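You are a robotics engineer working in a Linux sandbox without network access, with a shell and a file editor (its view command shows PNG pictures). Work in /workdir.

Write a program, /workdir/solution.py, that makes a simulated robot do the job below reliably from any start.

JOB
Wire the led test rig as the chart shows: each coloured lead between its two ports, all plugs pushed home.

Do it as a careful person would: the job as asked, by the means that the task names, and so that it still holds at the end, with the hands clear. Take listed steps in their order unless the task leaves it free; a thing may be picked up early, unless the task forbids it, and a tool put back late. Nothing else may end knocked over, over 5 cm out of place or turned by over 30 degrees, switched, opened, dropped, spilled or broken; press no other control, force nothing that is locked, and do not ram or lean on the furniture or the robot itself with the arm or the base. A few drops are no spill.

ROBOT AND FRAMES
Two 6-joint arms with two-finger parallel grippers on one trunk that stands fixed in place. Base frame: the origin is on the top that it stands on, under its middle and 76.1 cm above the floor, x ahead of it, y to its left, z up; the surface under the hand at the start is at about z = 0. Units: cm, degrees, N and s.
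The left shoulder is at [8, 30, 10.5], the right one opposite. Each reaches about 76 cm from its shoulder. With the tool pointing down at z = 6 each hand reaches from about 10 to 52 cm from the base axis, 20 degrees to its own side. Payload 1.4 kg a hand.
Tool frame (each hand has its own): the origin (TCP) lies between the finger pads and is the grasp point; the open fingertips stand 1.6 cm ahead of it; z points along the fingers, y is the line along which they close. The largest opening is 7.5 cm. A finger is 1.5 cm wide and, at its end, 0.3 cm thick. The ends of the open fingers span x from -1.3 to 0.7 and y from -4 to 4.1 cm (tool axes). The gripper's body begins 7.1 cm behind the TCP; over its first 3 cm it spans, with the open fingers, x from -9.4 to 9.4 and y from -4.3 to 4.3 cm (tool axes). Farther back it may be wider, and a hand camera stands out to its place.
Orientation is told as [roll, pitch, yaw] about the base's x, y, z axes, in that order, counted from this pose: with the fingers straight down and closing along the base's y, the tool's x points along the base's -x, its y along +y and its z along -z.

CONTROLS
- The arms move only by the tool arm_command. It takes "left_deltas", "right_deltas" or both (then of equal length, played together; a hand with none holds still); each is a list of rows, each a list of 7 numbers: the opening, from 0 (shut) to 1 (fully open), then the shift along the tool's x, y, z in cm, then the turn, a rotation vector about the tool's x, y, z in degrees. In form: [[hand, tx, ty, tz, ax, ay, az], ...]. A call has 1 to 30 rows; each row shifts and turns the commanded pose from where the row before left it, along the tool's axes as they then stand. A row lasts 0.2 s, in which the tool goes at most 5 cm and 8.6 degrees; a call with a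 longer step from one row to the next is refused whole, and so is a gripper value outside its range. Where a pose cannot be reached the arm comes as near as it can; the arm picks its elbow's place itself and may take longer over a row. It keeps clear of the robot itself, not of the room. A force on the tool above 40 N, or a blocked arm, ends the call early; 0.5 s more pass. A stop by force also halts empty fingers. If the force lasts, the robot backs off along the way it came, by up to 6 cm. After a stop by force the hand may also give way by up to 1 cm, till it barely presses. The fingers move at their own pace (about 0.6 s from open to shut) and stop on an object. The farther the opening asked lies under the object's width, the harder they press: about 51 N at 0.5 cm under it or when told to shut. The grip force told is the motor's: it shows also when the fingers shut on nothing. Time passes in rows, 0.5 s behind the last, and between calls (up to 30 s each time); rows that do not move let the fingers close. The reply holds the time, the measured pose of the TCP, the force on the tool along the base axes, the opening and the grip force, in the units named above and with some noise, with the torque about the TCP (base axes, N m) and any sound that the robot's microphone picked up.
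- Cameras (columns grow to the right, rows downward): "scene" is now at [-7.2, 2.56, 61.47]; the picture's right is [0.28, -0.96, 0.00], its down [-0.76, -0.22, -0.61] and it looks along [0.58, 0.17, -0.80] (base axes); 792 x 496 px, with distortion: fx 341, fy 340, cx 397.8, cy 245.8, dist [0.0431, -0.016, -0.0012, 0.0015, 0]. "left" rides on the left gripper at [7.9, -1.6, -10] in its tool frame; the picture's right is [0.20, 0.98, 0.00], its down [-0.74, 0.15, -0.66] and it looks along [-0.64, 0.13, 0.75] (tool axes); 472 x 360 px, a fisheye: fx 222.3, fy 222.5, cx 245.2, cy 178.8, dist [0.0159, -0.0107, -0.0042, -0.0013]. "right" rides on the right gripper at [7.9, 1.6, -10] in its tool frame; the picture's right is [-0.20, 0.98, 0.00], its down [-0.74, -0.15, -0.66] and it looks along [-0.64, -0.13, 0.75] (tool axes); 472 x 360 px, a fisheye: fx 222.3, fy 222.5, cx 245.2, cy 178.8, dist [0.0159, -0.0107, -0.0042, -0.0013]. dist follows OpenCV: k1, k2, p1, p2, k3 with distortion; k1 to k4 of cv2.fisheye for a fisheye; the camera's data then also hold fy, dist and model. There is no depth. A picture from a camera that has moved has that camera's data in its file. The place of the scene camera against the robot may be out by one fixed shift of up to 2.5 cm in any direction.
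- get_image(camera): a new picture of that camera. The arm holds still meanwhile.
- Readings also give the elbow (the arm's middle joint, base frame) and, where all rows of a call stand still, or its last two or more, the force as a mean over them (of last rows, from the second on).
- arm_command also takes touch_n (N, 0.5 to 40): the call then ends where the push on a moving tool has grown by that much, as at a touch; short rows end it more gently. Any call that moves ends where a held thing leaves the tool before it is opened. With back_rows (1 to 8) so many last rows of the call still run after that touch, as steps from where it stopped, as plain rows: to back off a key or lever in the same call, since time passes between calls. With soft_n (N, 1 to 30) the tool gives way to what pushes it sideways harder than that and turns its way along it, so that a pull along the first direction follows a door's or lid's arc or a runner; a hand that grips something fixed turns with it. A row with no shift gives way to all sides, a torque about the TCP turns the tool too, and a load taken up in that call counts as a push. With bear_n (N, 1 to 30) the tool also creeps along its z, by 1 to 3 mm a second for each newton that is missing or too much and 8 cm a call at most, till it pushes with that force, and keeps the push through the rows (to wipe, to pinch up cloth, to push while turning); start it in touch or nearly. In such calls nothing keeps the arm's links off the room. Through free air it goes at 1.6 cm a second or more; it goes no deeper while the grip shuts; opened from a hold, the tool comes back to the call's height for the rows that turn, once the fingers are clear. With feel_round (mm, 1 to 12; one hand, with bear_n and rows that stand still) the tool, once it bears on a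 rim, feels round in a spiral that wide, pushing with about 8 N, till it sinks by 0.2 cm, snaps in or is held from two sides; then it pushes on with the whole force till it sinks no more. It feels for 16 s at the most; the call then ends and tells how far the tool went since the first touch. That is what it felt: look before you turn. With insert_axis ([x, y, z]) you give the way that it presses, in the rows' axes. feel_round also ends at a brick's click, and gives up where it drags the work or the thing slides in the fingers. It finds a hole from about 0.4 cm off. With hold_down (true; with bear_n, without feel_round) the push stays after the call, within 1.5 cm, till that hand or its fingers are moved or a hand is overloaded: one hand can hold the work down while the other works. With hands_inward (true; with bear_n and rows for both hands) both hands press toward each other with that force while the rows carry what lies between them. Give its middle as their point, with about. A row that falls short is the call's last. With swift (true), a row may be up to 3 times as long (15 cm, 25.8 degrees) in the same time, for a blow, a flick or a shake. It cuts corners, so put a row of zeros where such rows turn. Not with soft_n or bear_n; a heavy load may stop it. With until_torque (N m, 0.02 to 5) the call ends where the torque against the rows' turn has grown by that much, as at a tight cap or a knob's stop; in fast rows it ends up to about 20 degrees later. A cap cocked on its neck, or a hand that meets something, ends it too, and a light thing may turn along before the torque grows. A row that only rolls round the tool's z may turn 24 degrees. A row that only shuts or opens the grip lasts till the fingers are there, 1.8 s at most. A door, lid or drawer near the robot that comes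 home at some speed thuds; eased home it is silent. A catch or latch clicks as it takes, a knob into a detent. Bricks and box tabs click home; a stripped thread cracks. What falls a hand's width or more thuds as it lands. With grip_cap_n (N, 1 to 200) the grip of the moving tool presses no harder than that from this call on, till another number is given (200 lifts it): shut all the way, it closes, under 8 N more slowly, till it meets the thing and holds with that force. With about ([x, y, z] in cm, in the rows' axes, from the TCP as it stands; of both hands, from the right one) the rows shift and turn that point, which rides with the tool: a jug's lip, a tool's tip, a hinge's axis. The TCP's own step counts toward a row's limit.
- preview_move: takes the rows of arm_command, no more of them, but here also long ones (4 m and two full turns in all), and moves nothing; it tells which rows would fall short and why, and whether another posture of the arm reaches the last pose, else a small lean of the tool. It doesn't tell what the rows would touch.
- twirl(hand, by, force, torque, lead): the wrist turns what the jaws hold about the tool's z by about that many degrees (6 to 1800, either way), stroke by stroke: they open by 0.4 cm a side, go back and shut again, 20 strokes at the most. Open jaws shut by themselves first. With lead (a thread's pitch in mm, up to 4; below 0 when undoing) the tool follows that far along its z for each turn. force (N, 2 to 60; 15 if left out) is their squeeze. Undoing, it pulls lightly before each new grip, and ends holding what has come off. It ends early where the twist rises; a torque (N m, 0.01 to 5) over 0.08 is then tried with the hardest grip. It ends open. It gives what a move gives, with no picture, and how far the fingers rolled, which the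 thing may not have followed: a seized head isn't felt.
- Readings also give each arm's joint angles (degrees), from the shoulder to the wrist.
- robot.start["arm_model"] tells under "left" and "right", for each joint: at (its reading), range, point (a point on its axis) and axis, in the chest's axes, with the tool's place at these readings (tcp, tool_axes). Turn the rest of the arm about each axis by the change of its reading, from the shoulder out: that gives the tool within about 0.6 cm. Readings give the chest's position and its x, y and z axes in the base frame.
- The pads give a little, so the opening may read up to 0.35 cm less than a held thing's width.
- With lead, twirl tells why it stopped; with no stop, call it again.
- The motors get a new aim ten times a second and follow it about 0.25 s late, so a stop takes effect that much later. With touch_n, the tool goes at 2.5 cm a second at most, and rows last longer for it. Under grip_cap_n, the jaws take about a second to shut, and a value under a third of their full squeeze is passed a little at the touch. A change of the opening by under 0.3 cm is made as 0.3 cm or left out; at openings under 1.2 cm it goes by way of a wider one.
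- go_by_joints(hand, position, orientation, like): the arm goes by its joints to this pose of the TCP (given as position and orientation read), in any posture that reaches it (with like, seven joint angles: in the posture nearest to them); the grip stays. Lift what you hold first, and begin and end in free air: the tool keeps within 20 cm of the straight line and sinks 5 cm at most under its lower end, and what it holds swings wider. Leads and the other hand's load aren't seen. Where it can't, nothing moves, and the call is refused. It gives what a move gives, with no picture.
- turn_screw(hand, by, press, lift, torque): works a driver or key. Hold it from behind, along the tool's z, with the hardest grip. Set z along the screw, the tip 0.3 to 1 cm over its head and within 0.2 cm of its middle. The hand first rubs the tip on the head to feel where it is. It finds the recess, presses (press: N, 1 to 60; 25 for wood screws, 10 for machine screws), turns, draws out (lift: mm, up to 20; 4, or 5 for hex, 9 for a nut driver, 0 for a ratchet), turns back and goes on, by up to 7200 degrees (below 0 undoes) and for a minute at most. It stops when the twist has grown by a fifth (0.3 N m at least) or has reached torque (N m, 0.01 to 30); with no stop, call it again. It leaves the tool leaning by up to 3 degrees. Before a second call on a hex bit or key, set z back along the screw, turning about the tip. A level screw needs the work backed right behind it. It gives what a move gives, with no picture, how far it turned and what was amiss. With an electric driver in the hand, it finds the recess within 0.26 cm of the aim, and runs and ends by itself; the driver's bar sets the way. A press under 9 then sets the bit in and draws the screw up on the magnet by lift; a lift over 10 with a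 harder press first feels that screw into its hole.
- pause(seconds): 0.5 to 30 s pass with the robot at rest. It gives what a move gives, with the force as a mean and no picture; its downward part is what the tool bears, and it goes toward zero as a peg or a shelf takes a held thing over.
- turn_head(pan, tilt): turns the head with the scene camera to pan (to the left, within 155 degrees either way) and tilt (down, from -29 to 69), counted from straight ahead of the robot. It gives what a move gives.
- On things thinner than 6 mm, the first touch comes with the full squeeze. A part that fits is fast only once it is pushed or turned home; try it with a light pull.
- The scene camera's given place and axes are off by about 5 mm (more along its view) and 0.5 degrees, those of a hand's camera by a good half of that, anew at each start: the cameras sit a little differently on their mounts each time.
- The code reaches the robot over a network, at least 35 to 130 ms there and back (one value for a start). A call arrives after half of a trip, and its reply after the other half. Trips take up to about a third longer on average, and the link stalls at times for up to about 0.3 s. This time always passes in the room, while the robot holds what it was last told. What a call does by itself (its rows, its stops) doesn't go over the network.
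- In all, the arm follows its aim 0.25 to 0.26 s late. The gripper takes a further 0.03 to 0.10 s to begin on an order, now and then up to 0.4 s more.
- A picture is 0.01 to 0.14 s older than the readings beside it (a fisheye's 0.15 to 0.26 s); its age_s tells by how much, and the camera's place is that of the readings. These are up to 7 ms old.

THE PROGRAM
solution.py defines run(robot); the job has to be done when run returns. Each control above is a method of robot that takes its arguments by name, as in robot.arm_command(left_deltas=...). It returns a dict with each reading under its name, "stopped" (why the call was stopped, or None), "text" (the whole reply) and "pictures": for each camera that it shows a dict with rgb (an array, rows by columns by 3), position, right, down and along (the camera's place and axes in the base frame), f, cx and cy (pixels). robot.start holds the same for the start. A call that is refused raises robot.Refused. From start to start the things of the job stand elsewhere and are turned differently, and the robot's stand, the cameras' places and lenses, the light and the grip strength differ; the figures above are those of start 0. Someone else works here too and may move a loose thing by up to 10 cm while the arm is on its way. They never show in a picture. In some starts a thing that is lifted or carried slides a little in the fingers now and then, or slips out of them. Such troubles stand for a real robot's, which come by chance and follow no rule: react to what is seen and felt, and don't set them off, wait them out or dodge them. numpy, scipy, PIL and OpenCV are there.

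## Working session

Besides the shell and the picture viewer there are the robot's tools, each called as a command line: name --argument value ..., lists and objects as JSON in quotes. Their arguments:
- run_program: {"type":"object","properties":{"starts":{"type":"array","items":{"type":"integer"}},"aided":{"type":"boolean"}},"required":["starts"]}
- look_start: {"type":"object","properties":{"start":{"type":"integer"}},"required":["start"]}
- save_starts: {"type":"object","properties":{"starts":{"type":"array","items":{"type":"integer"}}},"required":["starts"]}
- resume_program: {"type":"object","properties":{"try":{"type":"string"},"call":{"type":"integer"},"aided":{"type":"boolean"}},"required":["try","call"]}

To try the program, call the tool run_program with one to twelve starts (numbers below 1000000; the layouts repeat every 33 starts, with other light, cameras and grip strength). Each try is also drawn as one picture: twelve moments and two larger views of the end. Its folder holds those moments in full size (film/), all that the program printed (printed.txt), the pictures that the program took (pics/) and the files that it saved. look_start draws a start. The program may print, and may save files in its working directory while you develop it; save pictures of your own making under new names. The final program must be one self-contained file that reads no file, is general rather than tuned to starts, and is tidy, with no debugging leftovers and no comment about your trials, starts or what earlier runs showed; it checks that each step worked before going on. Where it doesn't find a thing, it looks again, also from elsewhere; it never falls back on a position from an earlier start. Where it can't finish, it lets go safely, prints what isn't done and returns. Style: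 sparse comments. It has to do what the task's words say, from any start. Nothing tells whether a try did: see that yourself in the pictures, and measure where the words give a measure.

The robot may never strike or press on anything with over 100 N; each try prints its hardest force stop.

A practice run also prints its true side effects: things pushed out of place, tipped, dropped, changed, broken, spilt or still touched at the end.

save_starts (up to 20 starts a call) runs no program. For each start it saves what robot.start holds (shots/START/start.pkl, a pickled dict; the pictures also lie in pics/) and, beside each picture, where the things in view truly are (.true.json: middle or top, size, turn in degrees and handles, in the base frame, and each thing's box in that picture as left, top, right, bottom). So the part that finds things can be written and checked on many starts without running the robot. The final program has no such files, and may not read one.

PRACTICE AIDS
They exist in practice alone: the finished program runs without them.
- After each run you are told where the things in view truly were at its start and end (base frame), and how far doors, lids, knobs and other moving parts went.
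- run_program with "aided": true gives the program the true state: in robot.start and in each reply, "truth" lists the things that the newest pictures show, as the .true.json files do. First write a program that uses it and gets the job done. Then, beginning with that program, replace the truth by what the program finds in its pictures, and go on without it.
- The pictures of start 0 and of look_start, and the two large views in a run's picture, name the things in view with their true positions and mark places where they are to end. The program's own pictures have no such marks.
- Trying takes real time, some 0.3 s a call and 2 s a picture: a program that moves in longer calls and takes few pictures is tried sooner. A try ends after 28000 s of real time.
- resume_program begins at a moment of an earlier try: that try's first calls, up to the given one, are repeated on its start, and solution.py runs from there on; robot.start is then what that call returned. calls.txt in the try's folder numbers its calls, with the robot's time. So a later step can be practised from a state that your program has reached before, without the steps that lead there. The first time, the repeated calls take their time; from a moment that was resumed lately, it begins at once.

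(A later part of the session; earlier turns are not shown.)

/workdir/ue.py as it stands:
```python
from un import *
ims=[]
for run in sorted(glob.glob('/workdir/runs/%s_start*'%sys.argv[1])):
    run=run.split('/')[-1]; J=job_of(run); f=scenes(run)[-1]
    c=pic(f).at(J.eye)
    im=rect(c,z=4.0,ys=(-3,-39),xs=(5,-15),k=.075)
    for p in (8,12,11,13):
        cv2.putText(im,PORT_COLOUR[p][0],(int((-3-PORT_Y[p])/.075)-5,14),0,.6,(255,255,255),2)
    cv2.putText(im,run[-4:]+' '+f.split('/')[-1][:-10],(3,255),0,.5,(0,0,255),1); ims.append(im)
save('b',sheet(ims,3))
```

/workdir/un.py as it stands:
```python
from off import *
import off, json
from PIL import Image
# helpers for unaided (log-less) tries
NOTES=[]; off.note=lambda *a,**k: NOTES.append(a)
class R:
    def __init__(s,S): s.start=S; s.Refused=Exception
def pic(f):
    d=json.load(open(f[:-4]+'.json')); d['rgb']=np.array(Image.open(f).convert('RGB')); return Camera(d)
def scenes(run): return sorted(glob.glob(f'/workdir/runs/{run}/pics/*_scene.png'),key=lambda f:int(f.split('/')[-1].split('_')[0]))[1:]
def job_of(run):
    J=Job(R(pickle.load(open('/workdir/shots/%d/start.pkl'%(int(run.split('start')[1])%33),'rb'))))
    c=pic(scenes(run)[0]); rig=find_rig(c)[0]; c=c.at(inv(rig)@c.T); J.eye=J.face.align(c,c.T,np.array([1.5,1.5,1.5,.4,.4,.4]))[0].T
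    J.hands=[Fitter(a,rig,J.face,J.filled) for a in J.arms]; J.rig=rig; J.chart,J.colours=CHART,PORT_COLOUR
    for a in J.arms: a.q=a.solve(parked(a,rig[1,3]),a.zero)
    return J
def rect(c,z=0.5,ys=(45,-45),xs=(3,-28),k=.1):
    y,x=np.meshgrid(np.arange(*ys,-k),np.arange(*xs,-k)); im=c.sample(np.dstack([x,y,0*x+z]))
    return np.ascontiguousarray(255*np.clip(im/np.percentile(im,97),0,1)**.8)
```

run_program --starts '[6036,6037,6038,6039,6040,6041,6042,6043,6044,6045,6046,6047]'

```text
start 6036: the program ran to its end; ended at 850 s after 622 calls; force stops 0; side effects: none; picture: runs/047_start6036/film.png
truly, at the start (base frame, cm): black test lead middle [22.3, 24.7, 0.3]; black test plug middle [31.2, 30.5, 0.6], turned -69.0 degrees; black test plug middle [32.8, 26.2, 0.6], turned -69.0 degrees; red test lead middle [21.7, 15.4, 0.3]; red test plug middle [30.3, 21.4, 0.6], turned -68.0 degrees; red test plug middle [32.1, 17.2, 0.6], turned -68.0 degrees; orange test lead middle [28.0, 6.7, 0.3]; orange test plug middle [37.1, 12.0, 0.6], turned -72.0 degrees; orange test plug middle [38.5, 7.7, 0.6], turned -72.0 degrees; blue test lead middle [23.3, -3.6, 0.5]; blue test plug middle [32.3, 0.5, 0.6], turned -80.0 degrees; blue test plug middle [34.4, -2.7, 0.6], turned -77.0 degrees; yellow test lead middle [22.7, -7.8, 0.3]; yellow test plug middle [34.2, -9.9, 0.6], turned -108.0 degrees; yellow test plug middle [30.3, -13.4, 0.6], turned -104.0 degrees; green test lead middle [19.5, -23.3, 0.3]
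truly, at the end (base frame, cm): black test lead middle [35.9, 15.4, 2.9]; black test plug middle [43.4, 4.6, 4.0], turned -91.0 degrees; black test plug middle [43.4, 26.4, 4.0], turned -90.0 degrees; red test lead middle [33.5, 25.0, 2.2]; red test plug middle [43.4, 30.6, 4.0], turned -90.0 degrees; red test plug middle [43.4, 19.6, 4.0], turned -90.0 degrees; orange test lead middle [33.3, 11.7, 2.1]; orange test plug middle [43.4, 15.4, 4.0], turned -90.0 degrees; orange test plug middle [43.4, 8.8, 4.0], turned -90.0 degrees; blue test lead middle [34.0, -10.0, 2.1]; blue test plug middle [43.4, -3.8, 4.0], turned -90.0 degrees; blue test plug middle [43.4, -18.6, 4.0], turned -90.0 degrees; yellow test lead middle [34.0, -8.0, 2.3]; yellow test plug middle [43.4, 0.4, 4.0], turned -90.0 degrees; yellow test plug middle [43.4, -14.4, 4.0], turned -90.0 degrees; green test lead middle [34.5, -19.9, 2.1]
All plugs are home.

start 6037: the program ran to its end; ended at 904 s after 599 calls; force stops 0; side effects: none; picture: runs/047_start6037/film.png
truly, at the start (base frame, cm): black test lead middle [21.7, 23.2, 0.3]; black test plug middle [30.9, 28.6, 0.6], turned -72.0 degrees; black test plug middle [32.3, 24.2, 0.6], turned -72.0 degrees; red test lead middle [28.7, 16.8, 0.3]; red test plug middle [39.2, 15.4, 0.6], turned -111.0 degrees; red test plug middle [37.6, 11.1, 0.6], turned -111.0 degrees; orange test lead middle [20.6, -1.0, 0.4]; orange test plug middle [29.8, 4.5, 0.6], turned -71.0 degrees; orange test plug middle [30.8, 0.7, 0.6], turned -68.0 degrees; blue test lead middle [26.0, -5.6, 0.4]; blue test plug middle [36.2, -4.3, 0.6], turned -96.0 degrees; blue test plug middle [36.4, -8.9, 0.6], turned -95.0 degrees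; yellow test lead middle [20.6, -17.9, 0.3]; yellow test plug middle [29.2, -11.4, 0.6], turned -64.0 degrees; yellow test plug middle [30.6, -15.5, 0.6], turned -66.0 degrees; green test lead middle [20.6, -25.1, 0.4]
truly, at the end (base frame, cm): black test lead middle [35.7, 10.4, 3.3]; black test plug middle [43.4, -0.4, 4.0], turned -90.0 degrees; black test plug middle [43.4, 21.4, 4.0], turned -89.0 degrees; red test lead middle [33.5, 20.0, 2.1]; red test plug middle [43.4, 25.6, 4.0], turned -90.0 degrees; red test plug middle [43.4, 14.6, 4.0], turned -90.0 degrees; orange test lead middle [33.3, 6.8, 2.1]; orange test plug middle [43.4, 10.4, 4.0], turned -90.0 degrees; orange test plug middle [43.4, 3.8, 4.0], turned -90.0 degrees; blue test lead middle [33.8, -16.2, 2.2]; blue test plug middle [43.4, -8.8, 4.0], turned -90.0 degrees; blue test plug middle [43.4, -23.6, 4.0], turned -90.0 degrees; yellow test lead middle [33.9, -11.9, 2.1]; yellow test plug middle [43.4, -4.6, 4.0], turned -90.0 degrees; yellow test plug middle [43.4, -19.4, 4.0], turned -90.0 degrees; green test lead middle [34.5, -25.0, 2.2]
All plugs are home.

start 6038: the program ran to its end; ended at 900 s after 663 calls; force stops 0; side effects: none; picture: runs/047_start6038/film.png
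truly, at the start (base frame, cm): black test lead middle [28.2, 36.6, 0.3]; black test plug middle [35.7, 44.1, 0.6], turned -58.0 degrees; black test plug middle [38.1, 40.3, 0.6], turned -58.0 degrees; red test lead middle [19.4, 29.1, 0.4]; red test plug middle [30.0, 29.8, 0.6], turned -99.0 degrees; red test plug middle [29.3, 25.3, 0.7], turned -99.0 degrees; orange test lead middle [28.3, 24.2, 0.3]; orange test plug middle [38.6, 22.1, 0.6], turned -114.0 degrees; orange test plug middle [36.8, 17.9, 0.6], turned -114.0 degrees; blue test lead middle [27.7, 5.6, 0.3]; blue test plug middle [37.2, 10.2, 0.6], turned -77.0 degrees; blue test plug middle [38.4, 5.7, 0.6], turned -77.0 degrees; yellow test lead middle [19.4, 3.4, 0.4]; yellow test plug middle [30.1, 4.8, 0.7], turned -90.0 degrees; yellow test plug middle [29.2, 0.2, 0.6], turned -97.0 degrees; green test lead middle [29.5, -4.4, 0.3]
truly, at the end (base frame, cm): black test lead middle [34.9, 25.7, 2.6]; black test plug middle [43.4, 36.4, 4.0], turned -90.0 degrees; black test plug middle [43.4, 14.6, 4.0], turned -91.0 degrees; red test lead middle [33.5, 35.1, 2.2]; red test plug middle [43.4, 40.6, 4.0], turned -90.0 degrees; red test plug middle [43.4, 29.6, 4.0], turned -90.0 degrees; orange test lead middle [33.3, 22.2, 2.0]; orange test plug middle [43.4, 25.4, 4.0], turned -90.0 degrees; orange test plug middle [43.4, 18.8, 4.0], turned -90.0 degrees; blue test lead middle [33.8, -1.2, 2.2]; blue test plug middle [43.4, 6.2, 4.0], turned -89.0 degrees; blue test plug middle [43.4, -8.6, 4.0], turned -90.0 degrees; yellow test lead middle [33.9, 3.2, 2.1]; yellow test plug middle [43.4, 10.4, 4.0], turned -90.0 degrees; yellow test plug middle [43.4, -4.4, 4.0], turned -90.0 degrees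; green test lead middle [34.5, -9.7, 2.2]
All plugs are home.

start 6039: the program ran to its end; ended at 733 s after 544 calls; force stops 0; side effects: none; picture: runs/047_start6039/film.png
truly, at the start (base frame, cm): black test lead middle [26.9, 41.1, 0.3]; black test plug middle [37.4, 39.5, 0.6], turned -111.0 degrees; black test plug middle [35.8, 35.2, 0.6], turned -111.0 degrees; red test lead middle [22.6, 32.8, 0.3]; red test plug middle [32.8, 29.9, 0.6], turned -119.0 degrees; red test plug middle [30.5, 25.9, 0.6], turned -119.0 degrees; orange test lead middle [25.4, 22.3, 0.3]; orange test plug middle [35.8, 20.0, 0.6], turned -116.0 degrees; orange test plug middle [33.8, 15.8, 0.6], turned -116.0 degrees; blue test lead middle [27.4, 13.3, 0.3]; blue test plug middle [37.5, 10.1, 0.6], turned -120.0 degrees; blue test plug middle [35.2, 6.1, 0.6], turned -120.0 degrees; yellow test lead middle [23.3, 3.3, 0.3]; yellow test plug middle [33.5, 0.6, 0.6], turned -117.0 degrees; yellow test plug middle [31.4, -3.5, 0.6], turned -117.0 degrees; green test lead middle [30.1, -7.0, 0.3]
truly, at the end (base frame, cm): black test lead middle [34.9, 25.5, 2.8]; black test plug middle [43.4, 36.4, 4.0], turned -90.0 degrees; black test plug middle [43.4, 14.6, 4.0], turned -90.0 degrees; red test lead middle [33.5, 35.0, 2.1]; red test plug middle [43.4, 40.6, 4.0], turned -90.0 degrees; red test plug middle [43.4, 29.6, 4.0], turned -90.0 degrees; orange test lead middle [33.3, 22.1, 2.1]; orange test plug middle [43.4, 25.4, 4.0], turned -90.0 degrees; orange test plug middle [43.4, 18.8, 4.0], turned -90.0 degrees; blue test lead middle [33.9, -0.1, 2.3]; blue test plug middle [43.4, 6.2, 4.0], turned -90.0 degrees; blue test plug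 middle [43.4, -8.6, 4.0], turned -91.0 degrees; yellow test lead middle [34.0, 2.0, 2.3]; yellow test plug middle [43.4, 10.4, 4.0], turned -90.0 degrees; yellow test plug middle [43.4, -4.4, 4.0], turned -90.0 degrees; green test lead middle [34.5, -10.2, 2.4]
All plugs are home.

start 6040: the program ran to its end; ended at 802 s after 576 calls; force stops 0; side effects: none; picture: runs/047_start6040/film.png
truly, at the start (base frame, cm): black test lead middle [21.4, 34.1, 0.3]; black test plug middle [31.6, 31.3, 0.6], turned -118.0 degrees; black test plug middle [29.5, 27.2, 0.6], turned -118.0 degrees; red test lead middle [22.9, 13.1, 0.3]; red test plug middle [31.6, 19.3, 0.6], turned -67.0 degrees; red test plug middle [33.4, 15.0, 0.6], turned -67.0 degrees; orange test lead middle [27.6, 7.3, 0.3]; orange test plug middle [37.9, 9.5, 0.6], turned -91.0 degrees; orange test plug middle [37.9, 4.9, 0.6], turned -91.0 degrees; blue test lead middle [23.0, -5.6, 0.3]; blue test plug middle [32.3, -0.4, 0.6], turned -72.0 degrees; blue test plug middle [33.3, -4.4, 0.6], turned -73.0 degrees; yellow test lead middle [26.2, -10.8, 0.4]; yellow test plug middle [36.6, -9.4, 0.6], turned -96.0 degrees; yellow test plug middle [36.3, -14.0, 0.6], turned -96.0 degrees; green test lead middle [27.1, -25.0, 0.3]
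truly, at the end (base frame, cm): black test lead middle [34.9, 15.5, 2.8]; black test plug middle [43.4, 26.4, 4.0], turned -90.0 degrees; black test plug middle [43.4, 4.6, 4.0], turned -91.0 degrees; red test lead middle [33.5, 25.2, 2.2]; red test plug middle [43.4, 30.6, 4.0], turned -90.0 degrees; red test plug middle [43.4, 19.6, 4.0], turned -90.0 degrees; orange test lead middle [33.3, 12.1, 2.1]; orange test plug middle [43.4, 15.4, 4.0], turned -90.0 degrees; orange test plug middle [43.4, 8.8, 4.0], turned -90.0 degrees; blue test lead middle [34.0, -10.2, 2.2]; blue test plug middle [43.4, -3.8, 4.0], turned -90.0 degrees; blue test plug middle [43.4, -18.6, 4.0], turned -90.0 degrees; yellow test lead middle [34.0, -8.0, 2.2]; yellow test plug middle [43.4, 0.4, 4.0], turned -90.0 degrees; yellow test plug middle [43.4, -14.4, 4.0], turned -90.0 degrees; green test lead middle [34.4, -19.8, 2.4]
All plugs are home.

start 6041: the program ran to its end; ended at 768 s after 548 calls; force stops 0; side effects: none; picture: runs/047_start6041/film.png
truly, at the start (base frame, cm): black test lead middle [16.4, 42.4, 0.3]; black test plug middle [26.1, 38.2, 0.6], turned -126.0 degrees; black test plug middle [23.4, 34.5, 0.6], turned -126.0 degrees; red test lead middle [25.6, 34.1, 0.3]; red test plug middle [36.2, 33.9, 0.6], turned -104.0 degrees; red test plug middle [35.1, 29.5, 0.6], turned -104.0 degrees; orange test lead middle [25.9, 17.2, 0.3]; orange test plug middle [35.6, 21.5, 0.6], turned -79.0 degrees; orange test plug middle [36.5, 16.9, 0.6], turned -79.0 degrees; blue test lead middle [26.1, 6.9, 0.3]; blue test plug middle [36.1, 10.3, 0.6], turned -84.0 degrees; blue test plug middle [36.6, 5.7, 0.6], turned -84.0 degrees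; yellow test lead middle [23.5, -2.3, 0.3]; yellow test plug middle [33.9, -0.6, 0.6], turned -94.0 degrees; yellow test plug middle [33.6, -5.2, 0.6], turned -94.0 degrees; green test lead middle [26.7, -18.6, 0.3]
truly, at the end (base frame, cm): black test lead middle [34.9, 25.5, 2.8]; black test plug middle [43.4, 36.4, 4.0], turned -90.0 degrees; black test plug middle [43.4, 14.6, 4.0], turned -90.0 degrees; red test lead middle [33.5, 35.2, 2.1]; red test plug middle [43.4, 40.6, 4.0], turned -90.0 degrees; red test plug middle [43.4, 29.6, 4.0], turned -90.0 degrees; orange test lead middle [33.3, 22.0, 2.1]; orange test plug middle [43.4, 25.4, 4.0], turned -90.0 degrees; orange test plug middle [43.4, 18.8, 4.0], turned -90.0 degrees; blue test lead middle [35.2, -1.1, 2.5]; blue test plug middle [43.4, -8.6, 4.0], turned -90.0 degrees; blue test plug middle [43.4, 6.2, 4.0], turned -90.0 degrees; yellow test lead middle [33.9, 3.0, 2.0]; yellow test plug middle [43.4, 10.4, 4.0], turned -89.0 degrees; yellow test plug middle [43.4, -4.4, 4.0], turned -90.0 degrees; green test lead middle [34.5, -9.8, 2.2]
All plugs are home.

start 6042: the program ran to its end; ended at 809 s after 564 calls; force stops 0; side effects: none; picture: runs/047_start6042/film.png
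truly, at the start (base frame, cm): black test lead middle [26.3, 31.5, 0.3]; black test plug middle [35.9, 36.0, 0.6], turned -77.0 degrees; black test plug middle [36.9, 31.5, 0.6], turned -77.0 degrees; red test lead middle [25.8, 20.6, 0.4]; red test plug middle [34.9, 24.8, 0.6], turned -78.0 degrees; red test plug middle [36.3, 22.7, 0.7], turned -71.0 degrees; orange test lead middle [25.5, 17.5, 0.4]; orange test plug middle [36.9, 15.5, 0.6], turned -109.0 degrees; orange test plug middle [32.8, 11.4, 0.6], turned -108.0 degrees; blue test lead middle [25.0, 3.4, 0.3]; blue test plug middle [35.1, 6.5, 0.6], turned -85.0 degrees; blue test plug middle [35.5, 1.9, 0.6], turned -85.0 degrees; yellow test lead middle [23.9, -8.5, 0.4]; yellow test plug middle [33.5, -3.9, 0.6], turned -77.0 degrees; yellow test plug middle [34.5, -8.4, 0.6], turned -77.0 degrees; green test lead middle [20.6, -12.0, 0.3]
truly, at the end (base frame, cm): black test lead middle [35.3, 20.7, 2.8]; black test plug middle [43.4, 9.6, 4.0], turned -91.0 degrees; black test plug middle [43.4, 31.4, 4.0], turned -90.0 degrees; red test lead middle [33.8, 28.6, 2.1]; red test plug middle [43.4, 35.6, 4.0], turned -89.0 degrees; red test plug middle [43.4, 24.6, 4.0], turned -90.0 degrees; orange test lead middle [34.1, 18.2, 2.1]; orange test plug middle [43.4, 20.4, 4.0], turned -90.0 degrees; orange test plug middle [43.4, 13.8, 4.0], turned -90.0 degrees; blue test lead middle [35.2, -6.2, 2.5]; blue test plug middle [43.4, -13.6, 4.0], turned -90.0 degrees; blue test plug middle [43.4, 1.2, 4.0], turned -90.0 degrees; yellow test lead middle [33.9, -1.9, 2.0]; yellow test plug middle [43.4, 5.4, 4.0], turned -90.0 degrees; yellow test plug middle [43.4, -9.4, 4.0], turned -90.0 degrees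; green test lead middle [34.7, -14.3, 2.0]
All plugs are home.

start 6043: the program ran to its end; ended at 801 s after 570 calls; force stops 0; side effects: none; picture: runs/047_start6043/film.png
truly, at the start (base frame, cm): black test lead middle [22.9, 20.5, 0.3]; black test plug middle [31.0, 27.4, 0.6], turned -62.0 degrees; black test plug middle [33.2, 23.3, 0.6], turned -62.0 degrees; red test lead middle [22.7, 11.4, 0.3]; red test plug middle [32.1, 16.4, 0.6], turned -74.0 degrees; red test plug middle [33.3, 12.0, 0.6], turned -74.0 degrees; orange test lead middle [29.8, 2.7, 0.3]; orange test plug middle [40.2, 4.2, 0.6], turned -94.0 degrees; orange test plug middle [39.9, -0.3, 0.6], turned -94.0 degrees; blue test lead middle [21.5, -9.3, 0.4]; blue test plug middle [31.9, -5.4, 0.6], turned -79.0 degrees; blue test plug middle [31.6, -10.6, 0.6], turned -81.0 degrees; yellow test lead middle [26.8, -13.8, 0.3]; yellow test plug middle [37.3, -14.6, 0.6], turned -107.0 degrees; yellow test plug middle [36.0, -19.0, 0.6], turned -107.0 degrees; green test lead middle [21.5, -25.5, 0.4]
truly, at the end (base frame, cm): black test lead middle [35.0, 10.5, 2.8]; black test plug middle [43.4, 21.4, 4.0], turned -90.0 degrees; black test plug middle [43.4, -0.4, 4.0], turned -90.0 degrees; red test lead middle [33.5, 20.1, 2.1]; red test plug middle [43.4, 25.6, 4.0], turned -90.0 degrees; red test plug middle [43.4, 14.6, 4.0], turned -90.0 degrees; orange test lead middle [33.3, 7.1, 2.1]; orange test plug middle [43.4, 10.4, 4.0], turned -90.0 degrees; orange test plug middle [43.4, 3.8, 4.0], turned -90.0 degrees; blue test lead middle [35.2, -16.3, 2.5]; blue test plug middle [43.4, -23.6, 4.0], turned -90.0 degrees; blue test plug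 middle [43.4, -8.8, 4.0], turned -90.0 degrees; yellow test lead middle [33.9, -12.0, 2.1]; yellow test plug middle [43.4, -4.6, 4.0], turned -89.0 degrees; yellow test plug middle [43.4, -19.4, 4.0], turned -90.0 degrees; green test lead middle [34.4, -24.9, 2.5]
All plugs are home.

start 6044: the program ran to its end; ended at 872 s after 621 calls; force stops 0; side effects: none; picture: runs/047_start6044/film.png
truly, at the start (base frame, cm): black test lead middle [20.4, 26.5, 0.3]; black test plug middle [30.8, 24.3, 0.6], turned -114.0 degrees; black test plug middle [28.9, 20.1, 0.6], turned -116.0 degrees; red test lead middle [25.3, 19.4, 0.3]; red test plug middle [35.9, 19.1, 0.6], turned -105.0 degrees; red test plug middle [34.7, 14.6, 0.6], turned -105.0 degrees; orange test lead middle [24.4, 7.4, 0.3]; orange test plug middle [35.0, 8.1, 0.6], turned -99.0 degrees; orange test plug middle [34.2, 3.5, 0.6], turned -99.0 degrees; blue test lead middle [29.1, -4.8, 0.3]; blue test plug middle [39.7, -5.4, 0.6], turned -106.0 degrees; blue test plug middle [38.5, -9.9, 0.6], turned -106.0 degrees; yellow test lead middle [20.8, -13.7, 0.3]; yellow test plug middle [31.2, -12.0, 0.6], turned -93.0 degrees; yellow test plug middle [31.0, -16.6, 0.6], turned -93.0 degrees; green test lead middle [22.8, -29.3, 0.3]
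truly, at the end (base frame, cm): black test lead middle [35.4, 10.1, 2.9]; black test plug middle [43.4, 21.4, 4.0], turned -90.0 degrees; black test plug middle [43.4, -0.4, 4.0], turned -91.0 degrees; red test lead middle [33.6, 20.0, 2.0]; red test plug middle [43.4, 25.6, 4.0], turned -90.0 degrees; red test plug middle [43.4, 14.6, 4.0], turned -90.0 degrees; orange test lead middle [33.3, 7.1, 2.1]; orange test plug middle [43.4, 10.4, 4.0], turned -90.0 degrees; orange test plug middle [43.4, 3.8, 4.0], turned -90.0 degrees; blue test lead middle [33.8, -16.1, 2.3]; blue test plug middle [43.4, -8.8, 4.0], turned -89.0 degrees; blue test plug middle [43.4, -23.6, 4.0], turned -90.0 degrees; yellow test lead middle [33.9, -12.3, 1.8]; yellow test plug middle [43.3, -4.6, 4.0], turned -90.0 degrees; yellow test plug middle [43.4, -19.4, 4.0], turned -90.0 degrees; green test lead middle [34.5, -24.8, 2.2]
All plugs are home.

start 6045: the program ran to its end; ended at 753 s after 532 calls; force stops 0; side effects: none; picture: runs/047_start6045/film.png
truly, at the start (base frame, cm): black test lead middle [30.1, 47.2, 0.3]; black test plug middle [40.6, 46.2, 0.6], turned -108.0 degrees; black test plug middle [39.2, 41.8, 0.6], turned -108.0 degrees; red test lead middle [22.5, 27.8, 0.3]; red test plug middle [31.5, 33.3, 0.6], turned -71.0 degrees; red test plug middle [33.0, 29.0, 0.6], turned -71.0 degrees; orange test lead middle [25.1, 19.6, 0.3]; orange test plug middle [35.7, 19.5, 0.6], turned -103.0 degrees; orange test plug middle [34.7, 15.0, 0.6], turned -103.0 degrees; blue test lead middle [25.6, 7.2, 0.3]; blue test plug middle [35.4, 11.1, 0.6], turned -81.0 degrees; blue test plug middle [36.2, 6.6, 0.6], turned -81.0 degrees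; yellow test lead middle [28.3, -5.6, 0.3]; yellow test plug middle [37.1, 0.3, 0.6], turned -68.0 degrees; yellow test plug middle [38.8, -4.0, 0.6], turned -68.0 degrees; green test lead middle [25.8, -13.0, 0.3]
truly, at the end (base frame, cm): black test lead middle [34.9, 25.4, 2.8]; black test plug middle [43.4, 36.4, 4.0], turned -90.0 degrees; black test plug middle [43.4, 14.6, 4.0], turned -90.0 degrees; red test lead middle [33.6, 34.8, 1.9]; red test plug middle [43.4, 40.6, 4.0], turned -90.0 degrees; red test plug middle [43.4, 29.6, 4.0], turned -90.0 degrees; orange test lead middle [33.3, 22.2, 2.1]; orange test plug middle [43.4, 25.4, 4.0], turned -90.0 degrees; orange test plug middle [43.4, 18.8, 4.0], turned -90.0 degrees; blue test lead middle [35.3, -1.3, 2.4]; blue test plug middle [43.4, -8.6, 4.0], turned -90.0 degrees; blue test plug middle [43.4, 6.2, 4.0], turned -90.0 degrees; yellow test lead middle [33.9, 3.0, 2.0]; yellow test plug middle [43.4, 10.4, 4.0], turned -90.0 degrees; yellow test plug middle [43.4, -4.4, 4.0], turned -90.0 degrees; green test lead middle [34.5, -9.8, 2.2]
All plugs are home.

start 6046: the program ran to its end; ended at 808 s after 586 calls; force stops 0; side effects: none; picture: runs/047_start6046/film.png
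truly, at the start (base frame, cm): black test lead middle [29.6, 23.1, 0.3]; black test plug middle [39.9, 25.8, 0.6], turned -87.0 degrees; black test plug middle [40.1, 21.2, 0.6], turned -87.0 degrees; red test lead middle [24.4, 6.8, 0.3]; red test plug middle [31.2, 14.7, 0.6], turned -59.0 degrees; red test plug middle [34.1, 11.1, 0.6], turned -54.0 degrees; orange test lead middle [22.5, 3.1, 0.4]; orange test plug middle [32.8, 5.2, 0.7], turned -90.0 degrees; orange test plug middle [33.0, 0.5, 0.6], turned -93.0 degrees; blue test lead middle [27.8, -7.1, 0.3]; blue test plug middle [38.0, -5.7, 0.6], turned -87.0 degrees; blue test plug middle [38.3, -10.3, 0.6], turned -87.0 degrees; yellow test lead middle [16.5, -10.2, 0.3]; yellow test plug middle [26.4, -6.5, 0.7], turned -83.0 degrees; yellow test plug middle [27.0, -11.1, 0.6], turned -83.0 degrees; green test lead middle [19.2, -22.9, 0.3]
truly, at the end (base frame, cm): black test lead middle [34.9, 10.5, 2.8]; black test plug middle [43.4, 21.4, 4.0], turned -90.0 degrees; black test plug middle [43.4, -0.4, 4.0], turned -91.0 degrees; red test lead middle [33.5, 20.0, 2.1]; red test plug middle [43.4, 25.6, 4.0], turned -90.0 degrees; red test plug middle [43.4, 14.6, 4.0], turned -90.0 degrees; orange test lead middle [33.3, 7.0, 2.1]; orange test plug middle [43.4, 10.4, 4.0], turned -91.0 degrees; orange test plug middle [43.4, 3.8, 4.0], turned -90.0 degrees; blue test lead middle [34.0, -15.0, 2.2]; blue test plug middle [43.4, -8.8, 4.0], turned -90.0 degrees; blue test plug middle [43.4, -23.6, 4.0], turned -90.0 degrees; yellow test lead middle [34.0, -13.1, 2.2]; yellow test plug middle [43.4, -4.6, 4.0], turned -89.0 degrees; yellow test plug middle [43.4, -19.4, 4.0], turned -90.0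 degrees; green test lead middle [34.4, -24.9, 2.4]
All plugs are home.

start 6047: the program ran to its end; ended at 794 s after 552 calls; force stops 0; side effects: none; picture: runs/047_start6047/film.png
truly, at the start (base frame, cm): black test lead middle [24.2, 39.9, 0.3]; black test plug middle [34.8, 40.8, 0.6], turned -97.0 degrees; black test plug middle [34.2, 36.3, 0.6], turned -97.0 degrees; red test lead middle [22.8, 28.2, 0.3]; red test plug middle [33.2, 26.2, 0.6], turned -114.0 degrees; red test plug middle [31.3, 22.0, 0.6], turned -114.0 degrees; orange test lead middle [26.6, 15.7, 0.3]; orange test plug middle [37.0, 17.6, 0.6], turned -92.0 degrees; orange test plug middle [36.8, 13.0, 0.6], turned -92.0 degrees; blue test lead middle [21.9, 1.0, 0.3]; blue test plug middle [30.3, 7.5, 0.6], turned -65.0 degrees; blue test plug middle [32.3, 3.3, 0.6], turned -65.0 degrees; yellow test lead middle [21.4, -8.0, 0.4]; yellow test plug middle [30.2, -2.2, 0.6], turned -67.0 degrees; yellow test plug middle [31.9, -6.2, 0.6], turned -71.0 degrees; green test lead middle [21.0, -13.3, 0.3]
truly, at the end (base frame, cm): black test lead middle [35.8, 20.5, 3.3]; black test plug middle [43.4, 9.6, 4.0], turned -90.0 degrees; black test plug middle [43.4, 31.4, 4.0], turned -90.0 degrees; red test lead middle [33.6, 30.1, 2.0]; red test plug middle [43.4, 35.6, 4.0], turned -90.0 degrees; red test plug middle [43.4, 24.6, 4.0], turned -90.0 degrees; orange test lead middle [33.3, 16.9, 2.1]; orange test plug middle [43.4, 20.4, 4.0], turned -90.0 degrees; orange test plug middle [43.4, 13.8, 4.0], turned -90.0 degrees; blue test lead middle [35.3, -6.4, 2.8]; blue test plug middle [43.4, -13.6, 4.0], turned -90.0 degrees; blue test plug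 middle [43.4, 1.2, 4.0], turned -90.0 degrees; yellow test lead middle [33.9, -2.0, 2.0]; yellow test plug middle [43.4, 5.4, 4.0], turned -90.0 degrees; yellow test plug middle [43.4, -9.4, 4.0], turned -90.0 degrees; green test lead middle [34.5, -14.9, 2.2]
All plugs are home.
```

```bash
cd /workdir; python3 ue.py 047
```

```text
(no output)
```

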